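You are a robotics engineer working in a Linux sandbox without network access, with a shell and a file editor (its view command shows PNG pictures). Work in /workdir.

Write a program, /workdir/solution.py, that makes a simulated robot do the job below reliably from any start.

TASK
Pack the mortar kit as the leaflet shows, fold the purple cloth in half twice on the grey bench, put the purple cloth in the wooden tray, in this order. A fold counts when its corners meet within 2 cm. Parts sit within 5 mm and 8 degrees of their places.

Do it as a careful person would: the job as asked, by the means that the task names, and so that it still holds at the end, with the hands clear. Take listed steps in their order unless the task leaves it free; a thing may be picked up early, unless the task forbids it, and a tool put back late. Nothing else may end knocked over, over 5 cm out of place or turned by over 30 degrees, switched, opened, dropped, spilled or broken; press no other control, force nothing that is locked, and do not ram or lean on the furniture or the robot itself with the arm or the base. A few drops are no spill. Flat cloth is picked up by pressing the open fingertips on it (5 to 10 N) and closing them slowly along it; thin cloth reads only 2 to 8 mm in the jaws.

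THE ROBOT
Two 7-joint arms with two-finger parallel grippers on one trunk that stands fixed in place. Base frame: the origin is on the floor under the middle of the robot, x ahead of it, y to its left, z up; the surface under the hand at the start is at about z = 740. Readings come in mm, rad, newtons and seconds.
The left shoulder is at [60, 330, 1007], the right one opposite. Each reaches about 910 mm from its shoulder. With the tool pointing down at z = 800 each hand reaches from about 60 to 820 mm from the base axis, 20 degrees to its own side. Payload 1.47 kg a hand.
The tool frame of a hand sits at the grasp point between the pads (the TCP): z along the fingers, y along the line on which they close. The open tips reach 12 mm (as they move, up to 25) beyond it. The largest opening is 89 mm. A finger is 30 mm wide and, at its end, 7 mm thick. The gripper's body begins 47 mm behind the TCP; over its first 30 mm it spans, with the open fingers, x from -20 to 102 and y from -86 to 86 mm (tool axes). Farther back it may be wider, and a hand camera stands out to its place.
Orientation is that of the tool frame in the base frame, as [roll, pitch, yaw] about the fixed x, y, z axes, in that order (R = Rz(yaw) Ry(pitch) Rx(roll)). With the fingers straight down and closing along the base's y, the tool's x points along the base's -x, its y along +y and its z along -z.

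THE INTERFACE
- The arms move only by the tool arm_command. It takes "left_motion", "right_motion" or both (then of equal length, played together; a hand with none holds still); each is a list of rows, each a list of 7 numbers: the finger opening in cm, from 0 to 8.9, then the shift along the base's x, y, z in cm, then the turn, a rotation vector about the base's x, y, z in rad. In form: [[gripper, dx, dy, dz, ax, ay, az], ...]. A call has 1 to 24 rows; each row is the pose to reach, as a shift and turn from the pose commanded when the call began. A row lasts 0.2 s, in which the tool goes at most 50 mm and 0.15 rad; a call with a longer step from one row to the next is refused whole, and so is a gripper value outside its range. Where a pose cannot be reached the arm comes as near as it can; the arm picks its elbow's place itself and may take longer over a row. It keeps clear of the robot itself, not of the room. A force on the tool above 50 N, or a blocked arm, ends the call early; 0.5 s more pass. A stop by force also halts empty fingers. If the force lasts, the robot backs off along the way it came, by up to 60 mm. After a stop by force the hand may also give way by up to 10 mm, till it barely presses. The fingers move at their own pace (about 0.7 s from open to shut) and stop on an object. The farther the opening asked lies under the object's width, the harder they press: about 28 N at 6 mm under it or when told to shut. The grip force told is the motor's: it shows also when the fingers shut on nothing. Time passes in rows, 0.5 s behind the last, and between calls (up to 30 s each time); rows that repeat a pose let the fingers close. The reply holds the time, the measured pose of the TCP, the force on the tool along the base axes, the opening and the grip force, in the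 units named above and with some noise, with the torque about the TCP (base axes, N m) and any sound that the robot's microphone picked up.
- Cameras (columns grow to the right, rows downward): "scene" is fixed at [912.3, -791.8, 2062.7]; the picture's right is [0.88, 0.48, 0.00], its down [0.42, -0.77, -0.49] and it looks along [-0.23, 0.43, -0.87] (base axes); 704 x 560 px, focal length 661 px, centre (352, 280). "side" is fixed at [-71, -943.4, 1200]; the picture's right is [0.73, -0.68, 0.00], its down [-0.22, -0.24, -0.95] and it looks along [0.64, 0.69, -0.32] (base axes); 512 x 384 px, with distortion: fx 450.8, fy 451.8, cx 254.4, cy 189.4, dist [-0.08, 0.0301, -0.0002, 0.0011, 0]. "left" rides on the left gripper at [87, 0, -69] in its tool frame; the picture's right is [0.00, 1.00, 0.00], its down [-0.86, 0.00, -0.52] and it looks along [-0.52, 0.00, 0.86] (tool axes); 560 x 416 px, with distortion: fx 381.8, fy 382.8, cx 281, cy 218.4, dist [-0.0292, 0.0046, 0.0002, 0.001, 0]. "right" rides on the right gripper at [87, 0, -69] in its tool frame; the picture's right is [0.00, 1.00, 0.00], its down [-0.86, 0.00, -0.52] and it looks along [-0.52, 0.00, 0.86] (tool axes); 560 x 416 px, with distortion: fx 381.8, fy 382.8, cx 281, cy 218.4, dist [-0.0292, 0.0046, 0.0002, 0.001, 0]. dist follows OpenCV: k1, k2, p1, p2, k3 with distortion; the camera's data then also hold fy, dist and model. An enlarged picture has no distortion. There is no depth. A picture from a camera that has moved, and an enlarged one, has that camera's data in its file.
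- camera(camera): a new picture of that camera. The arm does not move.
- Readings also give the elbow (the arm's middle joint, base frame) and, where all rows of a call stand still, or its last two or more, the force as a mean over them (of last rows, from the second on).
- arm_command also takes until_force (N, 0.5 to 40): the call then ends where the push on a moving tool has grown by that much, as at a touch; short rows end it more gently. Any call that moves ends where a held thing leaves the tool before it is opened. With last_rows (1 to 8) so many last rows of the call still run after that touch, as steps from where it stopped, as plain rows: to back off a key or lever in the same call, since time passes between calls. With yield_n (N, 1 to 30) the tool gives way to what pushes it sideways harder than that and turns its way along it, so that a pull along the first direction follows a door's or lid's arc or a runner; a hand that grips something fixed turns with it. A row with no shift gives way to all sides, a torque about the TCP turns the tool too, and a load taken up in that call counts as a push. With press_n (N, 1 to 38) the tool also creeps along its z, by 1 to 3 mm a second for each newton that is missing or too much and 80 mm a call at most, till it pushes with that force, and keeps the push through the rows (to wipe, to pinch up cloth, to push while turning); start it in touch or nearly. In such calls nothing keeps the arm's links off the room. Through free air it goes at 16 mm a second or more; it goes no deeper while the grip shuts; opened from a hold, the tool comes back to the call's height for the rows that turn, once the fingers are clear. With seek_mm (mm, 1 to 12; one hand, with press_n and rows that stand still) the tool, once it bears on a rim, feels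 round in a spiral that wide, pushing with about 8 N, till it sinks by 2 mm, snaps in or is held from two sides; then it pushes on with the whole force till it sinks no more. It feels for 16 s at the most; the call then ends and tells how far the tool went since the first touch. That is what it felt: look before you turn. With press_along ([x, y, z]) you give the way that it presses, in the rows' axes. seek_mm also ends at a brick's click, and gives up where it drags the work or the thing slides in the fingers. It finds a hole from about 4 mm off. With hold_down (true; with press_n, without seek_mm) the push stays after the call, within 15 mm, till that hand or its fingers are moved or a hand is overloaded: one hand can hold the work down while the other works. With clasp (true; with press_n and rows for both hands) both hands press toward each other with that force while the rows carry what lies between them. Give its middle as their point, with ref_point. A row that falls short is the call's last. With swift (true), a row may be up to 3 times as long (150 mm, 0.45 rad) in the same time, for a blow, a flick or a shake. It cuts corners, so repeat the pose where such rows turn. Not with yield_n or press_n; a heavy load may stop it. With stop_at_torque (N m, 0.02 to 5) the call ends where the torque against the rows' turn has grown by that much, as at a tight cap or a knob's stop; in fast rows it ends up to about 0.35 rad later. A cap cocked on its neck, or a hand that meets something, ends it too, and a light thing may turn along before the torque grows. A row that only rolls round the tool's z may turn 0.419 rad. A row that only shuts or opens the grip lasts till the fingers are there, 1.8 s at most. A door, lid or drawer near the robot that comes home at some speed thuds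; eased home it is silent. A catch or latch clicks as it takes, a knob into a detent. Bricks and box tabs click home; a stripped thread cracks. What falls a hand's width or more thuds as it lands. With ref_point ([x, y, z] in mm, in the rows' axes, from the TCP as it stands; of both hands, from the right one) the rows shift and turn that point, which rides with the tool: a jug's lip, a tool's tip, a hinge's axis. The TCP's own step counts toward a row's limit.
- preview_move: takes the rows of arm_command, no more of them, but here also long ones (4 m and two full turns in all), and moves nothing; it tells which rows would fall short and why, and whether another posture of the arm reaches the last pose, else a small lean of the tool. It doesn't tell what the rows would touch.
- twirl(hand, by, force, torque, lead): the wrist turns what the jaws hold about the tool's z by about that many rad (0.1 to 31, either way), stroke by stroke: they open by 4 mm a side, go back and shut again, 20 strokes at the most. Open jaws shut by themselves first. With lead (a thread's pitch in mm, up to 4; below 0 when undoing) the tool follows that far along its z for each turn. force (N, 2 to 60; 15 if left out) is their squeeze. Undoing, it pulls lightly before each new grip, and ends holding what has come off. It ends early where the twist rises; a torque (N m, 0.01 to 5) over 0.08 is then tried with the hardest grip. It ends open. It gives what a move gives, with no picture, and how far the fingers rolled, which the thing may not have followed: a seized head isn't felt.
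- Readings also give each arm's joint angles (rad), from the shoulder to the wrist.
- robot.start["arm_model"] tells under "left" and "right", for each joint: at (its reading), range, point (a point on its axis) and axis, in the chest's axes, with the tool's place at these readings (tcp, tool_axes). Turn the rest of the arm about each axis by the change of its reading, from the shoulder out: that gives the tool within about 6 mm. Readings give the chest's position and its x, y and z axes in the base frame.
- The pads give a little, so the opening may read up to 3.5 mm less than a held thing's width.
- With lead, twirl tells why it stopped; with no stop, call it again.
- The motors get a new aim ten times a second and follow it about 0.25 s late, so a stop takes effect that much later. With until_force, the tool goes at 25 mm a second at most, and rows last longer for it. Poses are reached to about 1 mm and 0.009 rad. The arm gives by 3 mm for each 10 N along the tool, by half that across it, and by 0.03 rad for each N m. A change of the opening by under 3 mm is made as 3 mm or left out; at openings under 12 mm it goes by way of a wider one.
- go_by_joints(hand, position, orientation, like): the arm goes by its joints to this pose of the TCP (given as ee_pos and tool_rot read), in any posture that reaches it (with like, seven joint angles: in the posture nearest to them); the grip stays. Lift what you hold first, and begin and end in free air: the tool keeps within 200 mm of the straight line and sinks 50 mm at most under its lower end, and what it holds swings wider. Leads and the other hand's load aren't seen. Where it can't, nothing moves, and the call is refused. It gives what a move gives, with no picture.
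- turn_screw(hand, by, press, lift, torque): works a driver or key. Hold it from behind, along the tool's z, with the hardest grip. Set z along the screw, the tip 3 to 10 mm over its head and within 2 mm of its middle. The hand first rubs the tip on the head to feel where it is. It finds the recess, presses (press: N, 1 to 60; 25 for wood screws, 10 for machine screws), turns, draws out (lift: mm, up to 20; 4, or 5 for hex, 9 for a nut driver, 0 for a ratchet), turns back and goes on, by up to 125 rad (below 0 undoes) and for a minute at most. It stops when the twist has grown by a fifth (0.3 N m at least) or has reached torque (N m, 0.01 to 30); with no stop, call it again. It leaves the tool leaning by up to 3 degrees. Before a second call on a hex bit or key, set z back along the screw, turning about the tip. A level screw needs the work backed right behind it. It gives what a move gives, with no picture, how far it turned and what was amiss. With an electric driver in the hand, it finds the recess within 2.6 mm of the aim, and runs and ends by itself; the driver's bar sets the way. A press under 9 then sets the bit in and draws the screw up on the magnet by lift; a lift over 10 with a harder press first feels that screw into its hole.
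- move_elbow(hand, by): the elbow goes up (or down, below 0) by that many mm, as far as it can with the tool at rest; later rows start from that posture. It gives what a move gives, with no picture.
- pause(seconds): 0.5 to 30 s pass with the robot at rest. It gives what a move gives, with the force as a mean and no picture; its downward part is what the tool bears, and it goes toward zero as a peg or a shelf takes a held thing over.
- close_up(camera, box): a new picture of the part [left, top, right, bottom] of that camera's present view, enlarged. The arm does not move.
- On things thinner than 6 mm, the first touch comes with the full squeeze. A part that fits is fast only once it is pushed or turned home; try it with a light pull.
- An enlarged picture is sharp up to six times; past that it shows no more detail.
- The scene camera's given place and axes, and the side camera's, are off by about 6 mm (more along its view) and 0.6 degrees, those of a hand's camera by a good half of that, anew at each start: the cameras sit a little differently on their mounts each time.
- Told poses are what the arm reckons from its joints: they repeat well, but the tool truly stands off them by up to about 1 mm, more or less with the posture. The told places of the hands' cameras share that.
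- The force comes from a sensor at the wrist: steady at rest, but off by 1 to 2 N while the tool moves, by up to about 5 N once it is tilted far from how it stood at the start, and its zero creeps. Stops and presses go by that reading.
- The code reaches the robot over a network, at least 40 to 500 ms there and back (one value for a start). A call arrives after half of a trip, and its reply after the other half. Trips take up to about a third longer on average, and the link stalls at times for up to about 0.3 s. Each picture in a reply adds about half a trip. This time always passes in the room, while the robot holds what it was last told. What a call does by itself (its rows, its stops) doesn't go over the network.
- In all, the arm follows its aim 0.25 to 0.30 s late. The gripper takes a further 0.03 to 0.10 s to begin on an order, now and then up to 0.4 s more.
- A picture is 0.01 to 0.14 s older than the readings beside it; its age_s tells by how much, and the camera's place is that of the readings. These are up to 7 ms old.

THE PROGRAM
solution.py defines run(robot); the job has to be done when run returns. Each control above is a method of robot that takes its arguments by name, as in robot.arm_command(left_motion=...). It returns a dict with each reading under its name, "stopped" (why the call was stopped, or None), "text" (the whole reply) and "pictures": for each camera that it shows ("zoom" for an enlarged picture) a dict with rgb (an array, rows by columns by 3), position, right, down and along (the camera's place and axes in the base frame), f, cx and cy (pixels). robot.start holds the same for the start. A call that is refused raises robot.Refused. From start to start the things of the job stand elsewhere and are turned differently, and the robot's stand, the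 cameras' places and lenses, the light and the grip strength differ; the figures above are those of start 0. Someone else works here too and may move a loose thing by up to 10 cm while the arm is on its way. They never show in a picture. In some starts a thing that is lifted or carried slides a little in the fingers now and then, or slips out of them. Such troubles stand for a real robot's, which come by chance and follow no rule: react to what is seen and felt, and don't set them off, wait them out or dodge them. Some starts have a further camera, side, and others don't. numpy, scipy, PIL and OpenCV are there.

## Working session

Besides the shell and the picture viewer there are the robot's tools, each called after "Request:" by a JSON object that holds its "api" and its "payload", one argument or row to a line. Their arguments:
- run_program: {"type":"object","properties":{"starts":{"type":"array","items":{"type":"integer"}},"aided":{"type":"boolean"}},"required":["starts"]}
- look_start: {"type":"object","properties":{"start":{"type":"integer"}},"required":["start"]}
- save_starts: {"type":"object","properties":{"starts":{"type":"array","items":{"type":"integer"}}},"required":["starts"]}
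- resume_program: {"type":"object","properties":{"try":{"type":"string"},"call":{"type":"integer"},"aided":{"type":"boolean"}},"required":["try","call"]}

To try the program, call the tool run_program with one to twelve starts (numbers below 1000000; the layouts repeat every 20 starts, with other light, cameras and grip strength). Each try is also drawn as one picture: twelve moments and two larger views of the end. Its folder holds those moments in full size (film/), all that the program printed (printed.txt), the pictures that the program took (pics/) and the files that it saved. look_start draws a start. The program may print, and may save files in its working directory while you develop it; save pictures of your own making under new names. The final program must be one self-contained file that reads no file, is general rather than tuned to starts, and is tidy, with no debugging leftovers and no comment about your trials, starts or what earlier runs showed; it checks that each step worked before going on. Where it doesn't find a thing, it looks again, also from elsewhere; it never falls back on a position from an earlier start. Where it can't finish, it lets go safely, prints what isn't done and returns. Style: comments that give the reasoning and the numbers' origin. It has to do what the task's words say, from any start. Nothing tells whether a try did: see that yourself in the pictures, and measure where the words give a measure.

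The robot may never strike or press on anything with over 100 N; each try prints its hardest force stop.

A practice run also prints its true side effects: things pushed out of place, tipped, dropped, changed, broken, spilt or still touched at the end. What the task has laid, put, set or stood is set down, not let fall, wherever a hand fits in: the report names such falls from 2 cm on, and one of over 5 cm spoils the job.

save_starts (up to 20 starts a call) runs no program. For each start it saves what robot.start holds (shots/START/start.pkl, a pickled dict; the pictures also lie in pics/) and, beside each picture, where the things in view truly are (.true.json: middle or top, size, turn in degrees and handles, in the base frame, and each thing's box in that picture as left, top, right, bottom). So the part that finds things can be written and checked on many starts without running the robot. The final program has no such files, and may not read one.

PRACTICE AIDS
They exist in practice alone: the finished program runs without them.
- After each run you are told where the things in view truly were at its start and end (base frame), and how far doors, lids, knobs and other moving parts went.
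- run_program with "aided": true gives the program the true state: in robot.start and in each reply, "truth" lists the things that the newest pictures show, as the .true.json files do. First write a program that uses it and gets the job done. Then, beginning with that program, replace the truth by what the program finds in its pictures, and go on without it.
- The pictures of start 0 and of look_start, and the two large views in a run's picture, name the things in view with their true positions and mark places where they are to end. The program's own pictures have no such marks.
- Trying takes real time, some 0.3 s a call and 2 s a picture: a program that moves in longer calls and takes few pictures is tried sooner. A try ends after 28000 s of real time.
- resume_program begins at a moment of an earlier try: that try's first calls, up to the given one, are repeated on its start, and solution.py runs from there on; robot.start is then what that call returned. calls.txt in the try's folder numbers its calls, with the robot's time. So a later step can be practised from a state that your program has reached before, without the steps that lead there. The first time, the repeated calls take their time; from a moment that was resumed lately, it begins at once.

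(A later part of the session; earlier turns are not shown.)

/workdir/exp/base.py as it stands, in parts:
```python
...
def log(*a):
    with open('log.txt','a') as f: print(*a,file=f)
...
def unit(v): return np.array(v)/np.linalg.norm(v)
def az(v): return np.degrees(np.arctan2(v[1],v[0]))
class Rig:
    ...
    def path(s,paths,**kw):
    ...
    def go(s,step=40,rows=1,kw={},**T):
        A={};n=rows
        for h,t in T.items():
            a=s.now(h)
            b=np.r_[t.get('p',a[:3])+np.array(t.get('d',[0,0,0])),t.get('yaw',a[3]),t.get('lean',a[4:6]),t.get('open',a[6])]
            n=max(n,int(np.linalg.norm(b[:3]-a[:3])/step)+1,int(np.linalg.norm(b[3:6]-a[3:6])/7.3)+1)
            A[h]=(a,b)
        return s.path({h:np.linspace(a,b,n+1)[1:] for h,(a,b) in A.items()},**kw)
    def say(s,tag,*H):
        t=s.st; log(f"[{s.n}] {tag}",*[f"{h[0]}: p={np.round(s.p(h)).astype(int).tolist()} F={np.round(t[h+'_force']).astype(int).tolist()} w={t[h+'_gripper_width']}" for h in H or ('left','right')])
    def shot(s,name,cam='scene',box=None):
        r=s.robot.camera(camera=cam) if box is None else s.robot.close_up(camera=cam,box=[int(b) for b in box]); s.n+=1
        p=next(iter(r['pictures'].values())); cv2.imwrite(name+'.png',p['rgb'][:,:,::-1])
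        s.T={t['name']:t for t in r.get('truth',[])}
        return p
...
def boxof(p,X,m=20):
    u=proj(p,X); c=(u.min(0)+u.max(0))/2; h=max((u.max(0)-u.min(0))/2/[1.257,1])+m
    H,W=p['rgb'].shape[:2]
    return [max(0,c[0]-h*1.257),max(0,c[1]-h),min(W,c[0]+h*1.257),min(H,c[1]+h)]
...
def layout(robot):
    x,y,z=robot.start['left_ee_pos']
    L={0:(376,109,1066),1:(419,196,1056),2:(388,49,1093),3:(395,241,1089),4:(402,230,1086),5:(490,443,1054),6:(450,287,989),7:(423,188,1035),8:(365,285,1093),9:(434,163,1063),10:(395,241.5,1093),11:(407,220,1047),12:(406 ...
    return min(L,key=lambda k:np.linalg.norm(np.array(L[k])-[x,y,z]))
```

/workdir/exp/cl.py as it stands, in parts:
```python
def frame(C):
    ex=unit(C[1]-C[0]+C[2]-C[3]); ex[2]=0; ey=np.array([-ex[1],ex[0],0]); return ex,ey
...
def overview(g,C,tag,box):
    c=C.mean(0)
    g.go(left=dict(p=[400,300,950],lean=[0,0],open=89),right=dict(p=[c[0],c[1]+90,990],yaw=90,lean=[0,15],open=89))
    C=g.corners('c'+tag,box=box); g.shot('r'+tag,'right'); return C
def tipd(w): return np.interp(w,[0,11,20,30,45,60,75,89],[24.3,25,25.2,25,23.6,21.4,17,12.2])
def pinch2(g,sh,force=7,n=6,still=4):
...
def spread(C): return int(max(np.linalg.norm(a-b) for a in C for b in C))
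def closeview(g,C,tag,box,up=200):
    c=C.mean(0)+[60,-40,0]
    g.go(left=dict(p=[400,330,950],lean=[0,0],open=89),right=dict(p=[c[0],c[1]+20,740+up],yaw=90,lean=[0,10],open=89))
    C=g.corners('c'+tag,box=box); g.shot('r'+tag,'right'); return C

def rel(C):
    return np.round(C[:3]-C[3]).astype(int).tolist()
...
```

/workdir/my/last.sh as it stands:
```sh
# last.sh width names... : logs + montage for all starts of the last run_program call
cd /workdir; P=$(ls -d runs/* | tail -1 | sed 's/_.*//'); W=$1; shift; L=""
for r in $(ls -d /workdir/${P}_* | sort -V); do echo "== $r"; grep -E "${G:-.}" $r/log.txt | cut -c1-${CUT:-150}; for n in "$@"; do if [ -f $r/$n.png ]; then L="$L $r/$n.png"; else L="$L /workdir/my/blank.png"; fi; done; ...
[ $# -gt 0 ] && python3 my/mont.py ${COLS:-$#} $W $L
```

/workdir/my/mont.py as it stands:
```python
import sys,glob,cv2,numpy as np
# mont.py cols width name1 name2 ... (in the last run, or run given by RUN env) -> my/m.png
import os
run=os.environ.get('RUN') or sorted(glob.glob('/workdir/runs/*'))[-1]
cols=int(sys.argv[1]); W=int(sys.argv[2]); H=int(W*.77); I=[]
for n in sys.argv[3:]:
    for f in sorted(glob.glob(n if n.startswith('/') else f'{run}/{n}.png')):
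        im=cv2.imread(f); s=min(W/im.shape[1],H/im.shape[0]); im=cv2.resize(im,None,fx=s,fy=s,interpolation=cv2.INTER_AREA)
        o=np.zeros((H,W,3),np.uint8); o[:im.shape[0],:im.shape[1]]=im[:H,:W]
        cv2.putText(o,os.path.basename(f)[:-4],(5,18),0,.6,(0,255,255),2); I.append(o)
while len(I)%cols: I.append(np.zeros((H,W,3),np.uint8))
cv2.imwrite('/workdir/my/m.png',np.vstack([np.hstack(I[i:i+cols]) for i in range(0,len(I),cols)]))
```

Request:
{"api": "resume_program", "payload": {
  "try": "009_start1",
  "call": 63,
  "aided": true
}}

```text
start 1: the program ran to its end; ended at 151 s after 11 calls; force stops 0; side effects: none; picture: runs/012_start1/film.png
truly, at the start (base frame, mm): brass mortar middle [526.0, 528.0, 762.0], turned -14.0 degrees; cup sieve middle [450.0, 276.0, 754.0], turned 8.0 degrees; knobbed cover middle [378.0, 105.0, 754.0], turned 73.0 degrees; brass pestle middle [371.0, 436.0, 751.0], turned -60.0 degrees; small brush middle [315.0, 214.0, 747.0], turned 116.0 degrees; powder scoop middle [346.0, -62.0, 748.0], turned -166.0 degrees; purple cloth middle [565.0, -69.0, 741.0], its own corners [[407.0, -245.0, 741.0], [689.0, -263.0, 741.0], [717.0, 100.0, 741.0], [434.0, 117.0, 741.0]], 100% lying open; grey bench top [620.0, -50.0, 740.0], turned -90.0 degrees; wipe tray top [612.0, -449.0, 745.0], turned -116.0 degrees; wooden tray middle [612.0, -449.0, 755.0], turned -116.0 degrees; kit board middle [587.0, 278.0, 754.0], turned -90.0 degrees
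truly, at the end (base frame, mm): brass mortar middle [526.0, 528.0, 762.0], turned -14.0 degrees; cup sieve middle [450.0, 276.0, 754.0], turned 8.0 degrees; knobbed cover middle [586.0, 278.0, 780.0], turned 75.0 degrees; brass pestle middle [371.0, 436.0, 751.0], turned -60.0 degrees; small brush middle [315.0, 214.0, 747.0], turned 116.0 degrees; powder scoop middle [527.0, 278.0, 776.0], turned 91.0 degrees; purple cloth middle [444.0, 35.0, 746.0], its own corners [[396.0, 129.0, 761.0], [387.0, 140.0, 741.0], [375.0, 116.0, 742.0], [388.0, 115.0, 741.0]], 28% lying open; grey bench top [620.0, -50.0, 740.0], turned -90.0 degrees; wipe tray top [612.0, -449.0, 745.0], turned -116.0 degrees; wooden tray middle [612.0, -449.0, 755.0], turned -116.0 degrees; kit board middle [587.0, 278.0, 754.0], turned -90.0 degrees
```

```bash
bash /workdir/my/last.sh 560 s0 s1
```

```text
== /workdir/runs/012_start1
c0 [[396, 129, 761], [387, 140, 741], [375, 116, 742], [388, 115, 741]] top 771.0 open 0.28 {}
```

View /workdir/my/m.png

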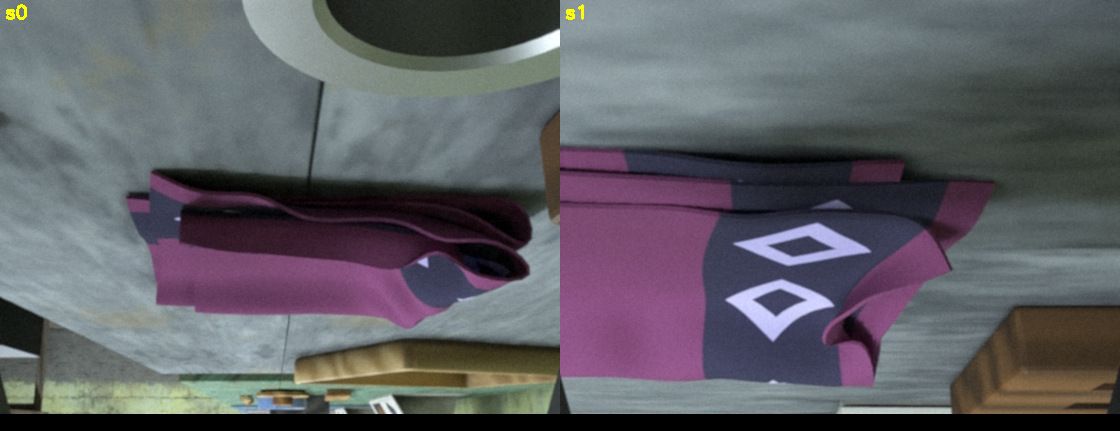

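```bash
cd /workdir; ls; ls exp my runs | head -80
```

```text
exp
my
pics
runs
shots
solution.py
src
start0
exp:
base.py
cl.py
e1.py
e2.py
e3.py
e4.py
e5.py
e6.py
e7.py
e8.py
e9.py

my:
b.png
blank.png
last.sh
leaf.png
m.png
mont.py
parts0.png
parts55.png
scenes0.png
scenes1.png
scenes2.png
scenes3.png
scenes4.png
truth.py

runs:
002_start0
003_start12
004_start12
005_start7
006_start10
006_start18
006_start4
006_start6
007_start1
007_start15
007_start16
007_start3
008_start11
008_start12
008_start14
008_start17
009_start1
009_start15
009_start16
009_start3
010_start1
011_start1
011_start10
011_start15
011_start16
011_start19
011_start3
011_start5
011_start8
012_start1
```

```bash
cd /workdir; cat exp/base.py exp/cl.py exp/e6.py; cat my/last.sh my/truth.py my/mont.py
```

```text
import numpy as np, cv2, pickle, time
from scipy.spatial.transform import Rotation as Rot
def tool(yaw,lx=0.0,ly=0.0):
    # yaw: azimuth of the camera side; (lx,ly): degrees by which the fingers point toward +x, +y
    return Rot.from_rotvec([ly,-lx,0],degrees=True)*Rot.from_euler('z',yaw,degrees=True)*Rot.from_euler('x',180,degrees=True)
def log(*a):
    with open('log.txt','a') as f: print(*a,file=f)
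TIP=np.array([0,0,25.])
def unit(v): return np.array(v)/np.linalg.norm(v)
def az(v): return np.degrees(np.arctan2(v[1],v[0]))
class Rig:
    # positions are those of the shut fingertips
    def __init__(s,robot):
        s.robot=robot; s.st=robot.start; s.open={'left':88.8,'right':88.8}
        s.ori={'left':np.array([-180.,0,0]),'right':np.array([180.,0,0])}
        if 'arm_model' not in s.st or s.st['t']>0:
          for h in s.ori:
                z=s.R(h).apply([0,0,1]); a=np.degrees(np.arccos(-z[2])); l=z[:2]/max(np.linalg.norm(z[:2]),1e-9)*a
                x=(Rot.from_rotvec([l[1],-l[0],0],degrees=True).inv()*s.R(h)).apply([1,0,0]); y=az(x)
                j7=np.degrees(s.st[h+'_joint angles'][6])*(1 if h=='left' else -1)
                y+=360*round((j7-y)/360)
                s.ori[h]=np.r_[y,l]
                w=s.st[h+'_gripper_width']; s.open[h]=w if s.st[h+'_grasp_force']<5 else 0
        s.n=0
    def p(s,h): return np.array(s.st[h+'_ee_pos'])+s.R(h).apply(TIP)
    def R(s,h): return Rot.from_euler('xyz',s.st[h+'_tool_rot'])
    def path(s,paths,**kw):
        # paths: hand -> rows of [x,y,z,yaw,lx,ly,open]
        base={h:(np.array(s.st[h+'_ee_pos']),s.R(h)) for h in paths}
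        n=len(next(iter(paths.values())))
        for i in range(0,n,24):
            a={}
            for h,P in paths.items():
                p0,R0=base[h]; rows=[]
                for v in P[i:i+24]:
                    R=tool(*v[3:6]); p=np.array(v[:3])-R.apply(TIP)
                    rows.append([float(np.clip(v[6]/10,0,8.9)),*((p-p0)/10),*(R*R0.inv()).as_rotvec()])
                a[h+'_motion']=rows; base[h]=(p,R); s.open[h]=v[6]; s.ori[h]=np.array(v[3:6])
            s.st=s.robot.arm_command(**a,**kw); s.n+=1
            if s.st['stopped']:
                if 'as much as was asked' not in s.st['stopped']: log('STOP',s.st['stopped'][:90])
                break
        return s.st
    def now(s,h): return np.r_[s.p(h),s.ori[h],s.open[h]]
    def go(s,step=40,rows=1,kw={},**T):
        A={};n=rows
        for h,t in T.items():
            a=s.now(h)
            b=np.r_[t.get('p',a[:3])+np.array(t.get('d',[0,0,0])),t.get('yaw',a[3]),t.get('lean',a[4:6]),t.get('open',a[6])]
            n=max(n,int(np.linalg.norm(b[:3]-a[:3])/step)+1,int(np.linalg.norm(b[3:6]-a[3:6])/7.3)+1)
            A[h]=(a,b)
        return s.path({h:np.linspace(a,b,n+1)[1:] for h,(a,b) in A.items()},**kw)
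    def say(s,tag,*H):
        t=s.st; log(f"[{s.n}] {tag}",*[f"{h[0]}: p={np.round(s.p(h)).astype(int).tolist()} F={np.round(t[h+'_force']).astype(int).tolist()} w={t[h+'_gripper_width']}" for h in H or ('left','right')])
    def shot(s,name,cam='scene',box=None):
        r=s.robot.camera(camera=cam) if box is None else s.robot.close_up(camera=cam,box=[int(b) for b in box]); s.n+=1
        p=next(iter(r['pictures'].values())); cv2.imwrite(name+'.png',p['rgb'][:,:,::-1])
        s.T={t['name']:t for t in r.get('truth',[])}
        return p
    def corners(s,tag='',cam='scene',box=None):
        s.shot(tag,cam,box); c=s.T['purple cloth']; C=np.array(c['own_corners']); log(tag,C.astype(int).tolist(),'top',c['top_z'],'open',c.get('lies_open'),{k:v for k,v in c.items() if k not in('name','centre','corners','top_z','own_corners','lies_open','box')}); return C
    def pinch(s,shift,force=7,n=6):
        for h in shift:
            s.go(step=2,kw=dict(until_force=3),**{h:dict(d=[0,0,-20])})
        P={}
        for h in shift:
            a=s.now(h); b=a.copy(); b[:3]+=shift[h]; b[6]=0
            P[h]=np.r_[[a]*4,np.linspace(a,b,n+1)[1:],[b]*3]
        s.path(P,press_n=force)
        s.say('pinched',*shift)
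def proj(p,X):
    d=np.array(X,float)-p['position']; z=d@p['along']
    return np.stack([p['cx']+p['f']*(d@p['right'])/z,p['cy']+p['f']*(d@p['down'])/z],-1)
def boxof(p,X,m=20):
    u=proj(p,X); c=(u.min(0)+u.max(0))/2; h=max((u.max(0)-u.min(0))/2/[1.257,1])+m
    H,W=p['rgb'].shape[:2]
    return [max(0,c[0]-h*1.257),max(0,c[1]-h),min(W,c[0]+h*1.257),min(H,c[1]+h)]
KEY={376.1:0,419.1:1,388.4:2,395.3:3,402.0:4,490.0:5,450.5:6,422.9:7,364.7:8,433.8:9,395.4:10,407.1:11,406.1:12,464.7:13,406.4:14,404.9:15,475.1:16,425.0:17,430.6:18,381.0:19}
def layout(robot):
    x,y,z=robot.start['left_ee_pos']
    L={0:(376,109,1066),1:(419,196,1056),2:(388,49,1093),3:(395,241,1089),4:(402,230,1086),5:(490,443,1054),6:(450,287,989),7:(423,188,1035),8:(365,285,1093),9:(434,163,1063),10:(395,241.5,1093),11:(407,220,1047),12:(406,223,1086.6),13:(465,441,1019),14:(406,222,1074),15:(405,225,1086.8),16:(475,271,1001),17:(425,321,1042),18:(431,169,995),19:(381,262,1073)}
    return min(L,key=lambda k:np.linalg.norm(np.array(L[k])-[x,y,z]))
def frame(C):
    ex=unit(C[1]-C[0]+C[2]-C[3]); ex[2]=0; ey=np.array([-ex[1],ex[0],0]); return ex,ey
def drag(g,C,back,W=44):
    ex,ey=frame(C); a=az(ex)
    P={'right':C[0]+ex*35+ey*35,'left':C[3]+ex*35-ey*35}; Y={'right':90+a,'left':-90+a}
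    g.go(**{h:dict(p=[*P[h][:2],840],yaw=Y[h],open=W) for h in P})
    g.go(**{h:dict(p=[*P[h][:2],752]) for h in P})
    for h in P: g.go(step=2,kw=dict(until_force=2),**{h:dict(d=[0,0,-20])})
    A={}
    for h in P:
        a=g.now(h); b=a.copy(); b[:3]-=ex*back; A[h]=np.r_[[a]*3,np.linspace(a,b,11)[1:]]
    g.path(A,press_n=4); g.say('dragged')
    g.go(**{h:dict(d=[0,0,60]) for h in P})
def tri(P,Q,H,t,r=0.12):
    # triangular path with a rounded top
    u=abs(2*t-1); u=u if u>r else (u*u/r+r)/2
    p=P*(1-t)+Q*t; p[2]+=H*(1-u); return p
def fold1(g,C,v,box):
    ex,ey=frame(C); a=az(ex); W=v['W']
    inw={'right':ey,'left':-ey}; K={'right':C[1],'left':C[2]}; N={'right':C[0],'left':C[3]}
    ia,ib=W/2+v.get('a',7),v.get('b',15); Y={'right':90+a,'left':-90+a}; sh={h:-ex*W/2*v.get('sh',1) for h in K}
    P={h:K[h]-ex*ia+inw[h]*ib for h in K}
    g.go(**{h:dict(p=[*P[h][:2],800],yaw=Y[h],open=W) for h in P})
    g.go(**{h:dict(p=[*P[h][:2],724+tipd(W)]) for h in P})
    pinch2(g,sh,v.get('F',6))
    g.shot('l1','left')
    P={h:g.p(h)+inw[h]*v.get('slack',2) for h in P}
    Q={h:N[h]+ex*v['end']+inw[h]*(ib+v.get('slack',2))+[0,0,v['z']] for h in P}
    for k,(t0,t1) in enumerate([(0,.5),(.5,1)]):
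        g.path({h:[np.r_[tri(P[h],Q[h],v['H'],t),Y[h],v['lean']*t,0,0] for t in np.linspace(t0,t1,13)[1:]] for h in P}); g.say('arc')
        pass
    g.shot('l2','left')
    g.go(rows=4,**{h:dict(open=v['O'],d=-ex*v.get('od',0)) for h in P})
    g.corners('l3','left')
    g.go(step=10,**{h:dict(d=-ex*v['sweep'][0]+[0,0,v['sweep'][1]]) for h in P})
    g.go(**{h:dict(d=[0,0,60]) for h in P})
def overview(g,C,tag,box):
    c=C.mean(0)
    g.go(left=dict(p=[400,300,950],lean=[0,0],open=89),right=dict(p=[c[0],c[1]+90,990],yaw=90,lean=[0,15],open=89))
    C=g.corners('c'+tag,box=box); g.shot('r'+tag,'right'); return C
def tipd(w): return np.interp(w,[0,11,20,30,45,60,75,89],[24.3,25,25.2,25,23.6,21.4,17,12.2])
def pinch2(g,sh,force=7,n=6,still=4):
    for h in sh: g.go(step=2,kw=dict(until_force=3),**{h:dict(d=[0,0,-20])})
    P={}
    for h in sh:
        a=g.now(h); b=a.copy(); b[:3]+=sh[h]; b[6]=0
        P[h]=np.r_[[a]*still,np.linspace(a,b,max(n,int(a[6]/7))+1)[1:],[b]*3]
        P[h][:,2]+=tipd(P[h][:,6])-tipd(a[6])
    g.path(P,press_n=force)

def clear(g):
    spots=[[-40,-50],[40,-50]]; B=np.array(g.T['kit board']['centre']) if 'kit board' in g.T else None
    C=np.array(g.T['purple cloth']['own_corners']); T=dict(g.T); k=0
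    for n in ('powder scoop','knobbed cover','small brush'):
        if n not in T: continue
        c=np.array(T[n]['centre'])
        if c[1]>C[3,1]+70: continue
        y=T[n]['yaw'] if n!='knobbed cover' else -90
        y=(y+150)%180-150
        g.go(step=48,left=dict(p=[c[0],c[1],830],yaw=y,open=70)); g.go(left=dict(p=[c[0],c[1],742])); g.go(rows=4,left=dict(open=0))
        g.go(left=dict(d=[0,0,70])); g.go(step=48,left=dict(p=[B[0]-55+55*k,B[1],810],yaw=-90)); g.go(left=dict(d=[0,0,-38])); g.go(rows=3,left=dict(open=60)); g.go(left=dict(d=[0,0,80])); k+=1
def fold2(g,C,v,box,h):
    # right end onto left end
    ey=unit((C[3]+C[2]-C[0]-C[1])*[1,1,0]); ex=np.array([ey[1],-ey[0],0]); W=v['W']; Y=az(ex)
    K=C[0]+ex*v['mid']; N=C[3]+ex*v['mid']; K[2]=N[2]=741; N=N+ex*v.get('dx',0)
    P=K+ey*(W/2-5)
    g.go(**{h:dict(p=[*P[:2],830],yaw=Y,open=W,lean=[0,0])}); g.go(**{h:dict(p=[*P[:2],728+tipd(W)])})
    pinch2(g,{h:ey*W/2},v.get('F',6)); g.say('pinched2',h)
    g.corners('k1',h)
    P=g.p(h); Q=N-ey*v['end']+[0,0,v['z']]
    for k,(t0,t1) in enumerate([(0,.5),(.5,1)]):
        g.path({h:[np.r_[tri(P,Q,v['H'],t),Y,0,-v['lean']*t,0] for t in np.linspace(t0,t1,15)[1:]]}); g.say('arc',h)
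        pass
    g.shot('k2',h)
    g.go(rows=4,**{h:dict(open=v['O'])})
    g.corners('k3',h)
    g.go(step=10,**{h:dict(d=ey*v['sweep'][0]+[0,0,v['sweep'][1]])})
    g.go(**{h:dict(d=[0,0,60])})
def spread(C): return int(max(np.linalg.norm(a-b) for a in C for b in C))
def closeview(g,C,tag,box,up=200):
    c=C.mean(0)+[60,-40,0]
    g.go(left=dict(p=[400,330,950],lean=[0,0],open=89),right=dict(p=[c[0],c[1]+20,740+up],yaw=90,lean=[0,10],open=89))
    C=g.corners('c'+tag,box=box); g.shot('r'+tag,'right'); return C

def rel(C):
    return np.round(C[:3]-C[3]).astype(int).tolist()
def F1(W,b,**k): return dict(dict(W=W,b=b,a=-5,lean=25,H=115-(W-44)*.5,end=W-22,z=10,O=24,sweep=(W-4,0)),**k)
def F2(W,mid,**k): return dict(dict(W=W,mid=mid,dx=-8,lean=30,H=150-(W-50)*.5,end=W-14,z=16,O=28,sweep=(W+5,3)),**k)
F1=dict(W=44,a=-5,lean=30,H=115,end=22,z=12,O=24,sweep=(40,5))
F2=dict(W=50,mid=68,lean=30,H=150,end=24,z=16,O=28,sweep=(45,3))
V={1:({},{}),3:(dict(lean=0,z=8,sweep=(45,-3)),dict(lean=0,z=12,sweep=(50,-3))),15:(dict(lean=15,z=8,sweep=(45,-3)),dict(lean=45)),16:(dict(z=8,sweep=(45,-4)),dict(W=60,end=28,z=12,sweep=(55,-3)))}
def run(robot):
    g=Rig(robot); sc=robot.start['pictures']['scene']; a,b=V[layout(robot)]; log(a,b)
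    C=g.corners('c0'); box=boxof(sc,np.r_[C,C+[-80,0,100]])
    g.T.update({t['name']:t for t in robot.start['truth']}); clear(g)
    drag(g,C,45); C=g.corners('cd',box=box)
    fold1(g,C,{**F1,**a},box)
    C=overview(g,C,'4',box); log('gaps',np.round(C[1]-C[0]),np.round(C[2]-C[3]))
    g.go(right=dict(p=[450,-480,1000],lean=[0,0]))
    fold2(g,C,{**F2,**b},box,'left')
    C=g.corners('d4',box=box)
    C=closeview(g,C,'5',box); log('spread',spread(C))
# last.sh width names... : logs + montage for all starts of the last run_program call
cd /workdir; P=$(ls -d runs/* | tail -1 | sed 's/_.*//'); W=$1; shift; L=""
for r in $(ls -d /workdir/${P}_* | sort -V); do echo "== $r"; grep -E "${G:-.}" $r/log.txt | cut -c1-${CUT:-150}; for n in "$@"; do if [ -f $r/$n.png ]; then L="$L $r/$n.png"; else L="$L /workdir/my/blank.png"; fi; done; done
[ $# -gt 0 ] && python3 my/mont.py ${COLS:-$#} $W $L
import json,glob
def truth(s):
    T={}
    for f in sorted(glob.glob(f'/workdir/shots/{s}/pics/*.true.json')):
        for t in json.load(open(f))['things']:
            T.setdefault(t['name'],t)
    return T
import sys,glob,cv2,numpy as np
# mont.py cols width name1 name2 ... (in the last run, or run given by RUN env) -> my/m.png
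import os
run=os.environ.get('RUN') or sorted(glob.glob('/workdir/runs/*'))[-1]
cols=int(sys.argv[1]); W=int(sys.argv[2]); H=int(W*.77); I=[]
for n in sys.argv[3:]:
    for f in sorted(glob.glob(n if n.startswith('/') else f'{run}/{n}.png')):
        im=cv2.imread(f); s=min(W/im.shape[1],H/im.shape[0]); im=cv2.resize(im,None,fx=s,fy=s,interpolation=cv2.INTER_AREA)
        o=np.zeros((H,W,3),np.uint8); o[:im.shape[0],:im.shape[1]]=im[:H,:W]
        cv2.putText(o,os.path.basename(f)[:-4],(5,18),0,.6,(0,255,255),2); I.append(o)
while len(I)%cols: I.append(np.zeros((H,W,3),np.uint8))
cv2.imwrite('/workdir/my/m.png',np.vstack([np.hstack(I[i:i+cols]) for i in range(0,len(I),cols)]))
```

```bash
cd /workdir; cat exp/e8.py | head -40; cat exp/e9.py; for r in runs/009_* runs/011_*; do echo == $r; grep -E "^(c4|gaps|c5|spread|\{)" $r/log.txt | cut -c1-170; done; python3 my/mont.py 4 400 /workdir/runs/009_start1/c4.png /workdir/runs/009_start1/k2.png /workdir/runs/009_start1/c5.png /workdir/runs/009_start1/r5.png /workdir/runs/012_start1/s0.png /workdir/runs/012_start1/s1.png /workdir/runs/009_start1/l2.png /workdir/runs/009_start1/r4.png
```

```text
V={1:(F1(44,15),F2(76,68)),3:(F1(76,15),F2(50,68)),15:(F1(76,15),F2(76,68)),16:(F1(44,40),F2(50,85)),
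   5:(F1(60,30),F2(64,80)),8:(F1(76,35),F2(76,85)),19:(F1(86,20),F2(86,68)),10:(F1(60,50),F2(44,95))}
def run(robot):
    g=Rig(robot); sc=robot.start['pictures']['scene']; a,b=V[layout(robot)]; log({k:a[k] for k in('W','b')},{k:b[k] for k in ('W','mid')})
    g.T={t['name']:t for t in robot.start['truth']}; C=np.array(g.T['purple cloth']['own_corners']); box=boxof(sc,np.r_[C,C+[-80,0,100]])
    clear(g)
    drag(g,C,45); C=g.corners('cd','left')
    fold1(g,C,a,box)
    C=overview(g,C,'4',box); log('gaps',np.round(C[1]-C[0]),np.round(C[2]-C[3]))
    g.go(right=dict(p=[450,-480,1000],lean=[0,0]))
    fold2(g,C,b,box,'left')
    C=closeview(g,C,'5',box); log('spread',spread(C),rel(C))
def sideviews(g,C,tag):
    c=C.mean(0); c[2]=750
    g.go(right=dict(p=[450,-450,1000],lean=[0,0]))
    for k,(yaw,ln,tg) in enumerate([(90,[0,-42],c+[40,0,0]),(-180,[35,0],c+[0,-25,0])]):
        R=tool(yaw,*ln); cam=tg-R.apply([-.517,0,.856])*(230 if k==0 else 170)
        p=cam+R.apply([-87,0,94])
        g.go(left=dict(p=[p[0],p[1],900],yaw=yaw,lean=ln,open=89)); g.go(left=dict(p=p))
        w=150
        g.shot(tag+str(k),'left',[281-w,218-w*.74,281+w,218+w*.74])
        g.go(left=dict(d=[0,0,80]))
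def run(robot):
    g=Rig(robot)
    C=g.corners('c0','right'); sideviews(g,C,'s')
== runs/009_start1
{} {}
c4 [[360, -243, 741], [360, -237, 758], [381, 119, 756], [388, 119, 741]] top 759.0 open 0.54 {}
gaps [ 0.  6. 17.] [-7.  0. 15.]
c5 [[396, 129, 761], [387, 140, 741], [375, 116, 742], [388, 115, 741]] top 771.0 open 0.28 {}
spread 31
== runs/009_start15
{'lean': 15, 'z': 8, 'sweep': (45, -3)} {'lean': 45}
c4 [[355, -252, 741], [354, -244, 756], [381, 110, 753], [386, 110, 741]] top 759.0 open 0.53 {}
gaps [-1.  8. 15.] [-5.  0. 12.]
c5 [[395, 139, 763], [390, 147, 741], [381, 131, 742], [389, 129, 741]] top 773.0 open 0.26 {}
spread 26
== runs/009_start16
{'z': 8, 'sweep': (45, -4)} {'W': 60, 'end': 28, 'z': 12, 'sweep': (55, -3)}
c4 [[319, -209, 741], [330, -202, 760], [360, 150, 752], [365, 152, 741]] top 760.0 open 0.53 {}
gaps [11.  7. 19.] [-5. -2. 11.]
c5 [[378, 220, 760], [379, 227, 741], [359, 198, 744], [366, 200, 741]] top 772.0 open 0.27 {}
spread 35
== runs/009_start3
{'lean': 0, 'z': 8, 'sweep': (45, -3)} {'lean': 0, 'z': 12, 'sweep': (50, -3)}
c4 [[360, -245, 741], [361, -238, 759], [360, 115, 760], [363, 117, 741]] top 760.0 open 0.53 {}
gaps [ 1.  7. 18.] [-3. -2. 19.]
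c5 [[369, 131, 761], [362, 145, 741], [350, 120, 741], [365, 120, 741]] top 781.0 open 0.28 {}
spread 29
== runs/011_start1
{'W': 44, 'b': 15} {'W': 76, 'mid': 68}
c4 [[359, -243, 741], [358, -237, 757], [381, 118, 755], [390, 119, 741]] top 759.0 open 0.54 {}
gaps [-1.  6. 16.] [-9. -1. 14.]
c5 [[381, 42, 763], [371, 69, 769], [376, 118, 747], [389, 118, 741]] top 781.0 open 0.26 {}
spread 79 [[-8, -76, 22], [-18, -49, 28], [-13, 0, 6]]
== runs/011_start10
{'W': 60, 'b': 50} {'W': 44, 'mid': 95}
c4 [[317, -221, 741], [374, -217, 745], [351, 138, 755], [358, 140, 741]] top 761.0 open 0.48 {}
gaps [57.  4.  4.] [-7. -2. 14.]
c5 [[366, 161, 741], [417, 151, 741], [345, 136, 746], [357, 138, 741]] top 773.0 open 0.25 {}
spread 73 [[9, 23, 0], [60, 13, 0], [-12, -2, 5]]
== runs/011_start15
{'W': 76, 'b': 15} {'W': 76, 'mid': 68}
c4 [[359, -253, 741], [440, -246, 744], [470, 102, 747], [390, 109, 741]] top 760.0 open 0.48 {}
gaps [81.  7.  3.] [80. -7.  6.]
c5 [[427, -71, 742], [486, 90, 757], [480, 108, 745], [390, 114, 741]] top 781.0 open 0.28 {}
spread 188 [[37, -185, 1], [96, -24, 16], [90, -6, 4]]
== runs/011_start16
{'W': 44, 'b': 40} {'W': 50, 'mid': 85}
c4 [[360, -213, 741], [361, -208, 757], [401, 147, 754], [408, 148, 741]] top 759.0 open 0.53 {}
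gaps [ 1.  5. 16.] [-7. -1. 13.]
c5 [[509, -35, 769], [402, 145, 745], [396, 143, 742], [407, 143, 741]] top 791.0 open 0.27 {}
spread 212 [[102, -178, 28], [-5, 2, 4], [-11, 0, 1]]
== runs/011_start19
{'W': 86, 'b': 20} {'W': 86, 'mid': 68}
c4 [[349, -165, 741], [420, -155, 745], [407, 182, 758], [387, 195, 741]] top 769.0 open 0.52 {}
gaps [71. 10.  4.] [ 20. -13.  17.]
c5 [[375, 226, 742], [446, 198, 759], [447, 276, 751], [415, 287, 741]] top 774.0 open 0.24 {}
spread 95 [[-40, -61, 1], [31, -89, 18], [32, -11, 10]]
== runs/011_start3
{'W': 76, 'b': 15} {'W': 50, 'mid': 68}
c4 [[373, -248, 741], [415, -235, 744], [474, 110, 746], [399, 115, 741]] top 761.0 open 0.48 {}
gaps [42. 13.  3.] [75. -5.  5.]
c5 [[364, 24, 741], [429, 93, 743], [488, 108, 746], [399, 110, 741]] top 795.0 open 0.28 {}
spread 149 [[-35, -86, 0], [30, -17, 2], [89, -2, 5]]
== runs/011_start5
{'W': 60, 'b': 30} {'W': 64, 'mid': 80}
== runs/011_start8
{'W': 76, 'b': 35} {'W': 76, 'mid': 85}
c4 [[372, -169, 741], [420, -164, 746], [490, 182, 748], [410, 192, 741]] top 759.0 open 0.47 {}
gaps [48.  5.  5.] [ 80. -10.   7.]
c5 [[396, 152, 764], [444, 172, 742], [503, 188, 746], [415, 197, 741]] top 778.0 open 0.27 {}
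spread 114 [[-19, -45, 23], [29, -25, 1], [88, -9, 5]]
```

View /workdir/my/m.png

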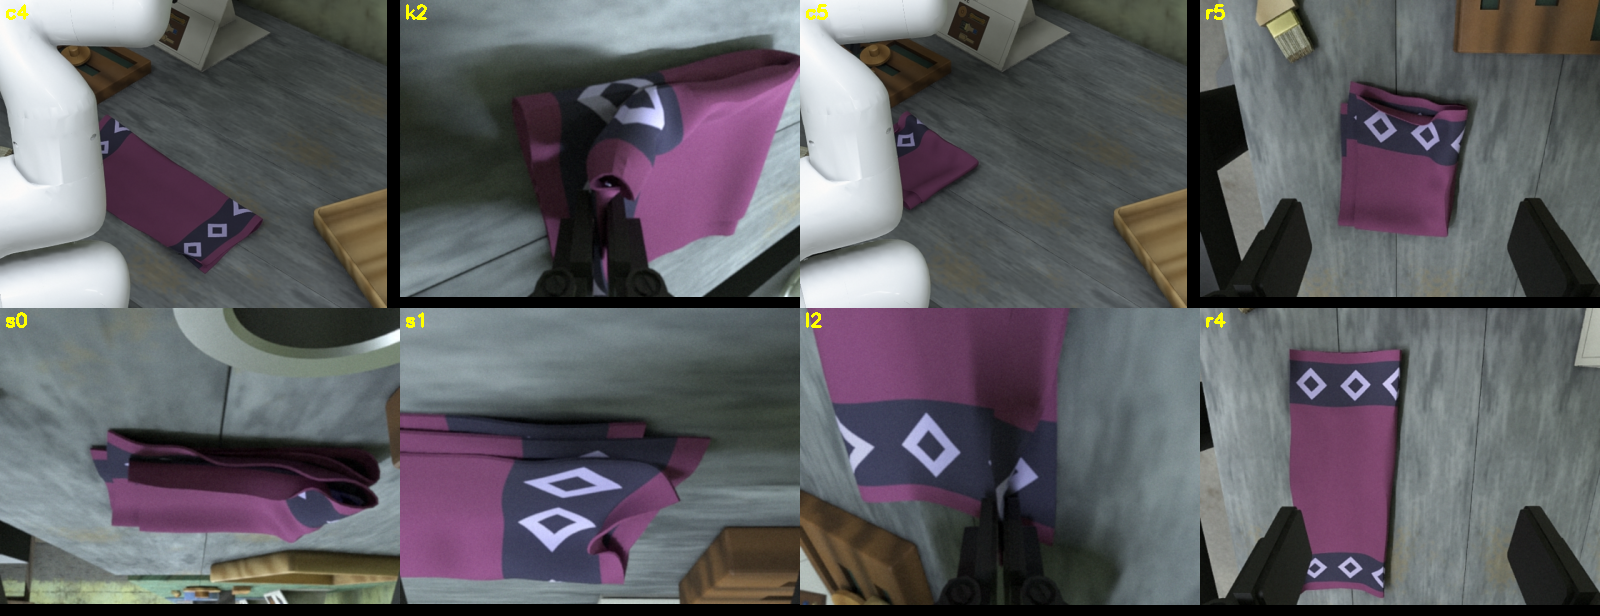

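```bash
cd /workdir; cat > exp/e10.py <<'EOF'
def midlift(g,P,Y,u,half,v,tag):
    W=v['W']
    g.go(**{h:dict(p=[*P[h][:2],830],yaw=Y[h],open=W,lean=[0,0]) for h in P})
    g.go(**{h:dict(p=[*P[h][:2],v.get('z0',724)+tipd(W)]) for h in P})
    pinch2(g,{h:np.zeros(3) for h in P},v['F'],n=v.get('n',10)); g.say('pinched'+tag,*P)
    h0=list(P)[0]; g.shot('p'+tag,h0)
    c=np.mean([P[h] for h in P],0); hang=half-W/2
    S={h:np.r_[P[h][:2]+(unit((c-P[h])[:2])*2 if len(P)>1 else 0),740] for h in P}
    def row(h,a,z,ln): return np.r_[S[h]+u*a+[0,0,z],Y[h],-u[:2]*ln,0]
    back=-v.get('back',40)
    g.path({h:[row(h,back*t*t,(hang+12)*t,0) for t in np.linspace(0,1,11)[1:]] for h in P}); g.say('up'+tag,*P)
    g.shot('u'+tag,'scene',g.box)
    run=hang+v.get('extra',30)
    g.path({h:[row(h,back+run*t,(hang+12)*(1-t)+v['z']*t,v['lean']*t) for t in np.linspace(0,1,17)[1:]] for h in P}); g.say('down'+tag,*P)
    g.shot('d'+tag,h0)
    g.go(rows=4,**{h:dict(open=v['O']) for h in P})
    g.go(step=12,**{h:dict(d=u*(W/2+25)+[0,0,v.get('sz',5)]) for h in P})
    g.go(**{h:dict(d=[0,0,60]) for h in P})
A=dict(W=70,F=8,b=20,z=10,lean=25,O=26)
B=dict(W=70,F=8,z=14,lean=30,O=30,z0=730)
V={1:({},{}),3:(dict(W=86),dict(W=86)),15:(dict(W=56),dict(W=56)),16:(dict(W=86,b=50),dict(W=70,F=12)),
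   8:(dict(W=70,b=8),dict(W=86,F=5)),19:(dict(W=60,F=10,b=40),dict(W=60,F=10)),10:(dict(W=80,F=5),dict(W=80,lean=0)),5:(dict(W=80,lean=0),dict(W=45))}
def run(robot):
    g=Rig(robot); sc=robot.start['pictures']['scene']; a,b=V[layout(robot)]; log(a,b); a={**A,**a}; b={**B,**b}
    g.T={t['name']:t for t in robot.start['truth']}; C=np.array(g.T['purple cloth']['own_corners']); box=g.box=boxof(sc,np.r_[C,C+[-30,0,100]])
    ex,ey=frame(C); y=az(ex)
    midlift(g,{'left':(C[2]+C[3])/2-ey*a['b'],'right':(C[0]+C[1])/2+ey*a['b']},{'left':y-90,'right':y+90},-ex,141.5,a,'1')
    C=overview(g,C,'4',box); log('gaps',np.round(C[1]-C[0]),np.round(C[2]-C[3]))
    ey=unit((C[3]+C[2]-C[0]-C[1])*[1,1,0]); ex=np.array([ey[1],-ey[0],0])
    midlift(g,{'right':C.mean(0)-ex*70},{'right':az(ex)},-ey,181.5,b,'2')
    C=closeview(g,C.mean(0)[None]+[-130,-60,0],'5',box); log('spread',spread(C),rel(C))
EOF
cat exp/base.py exp/cl.py exp/e10.py > solution.py
```

```text
(no output)
```

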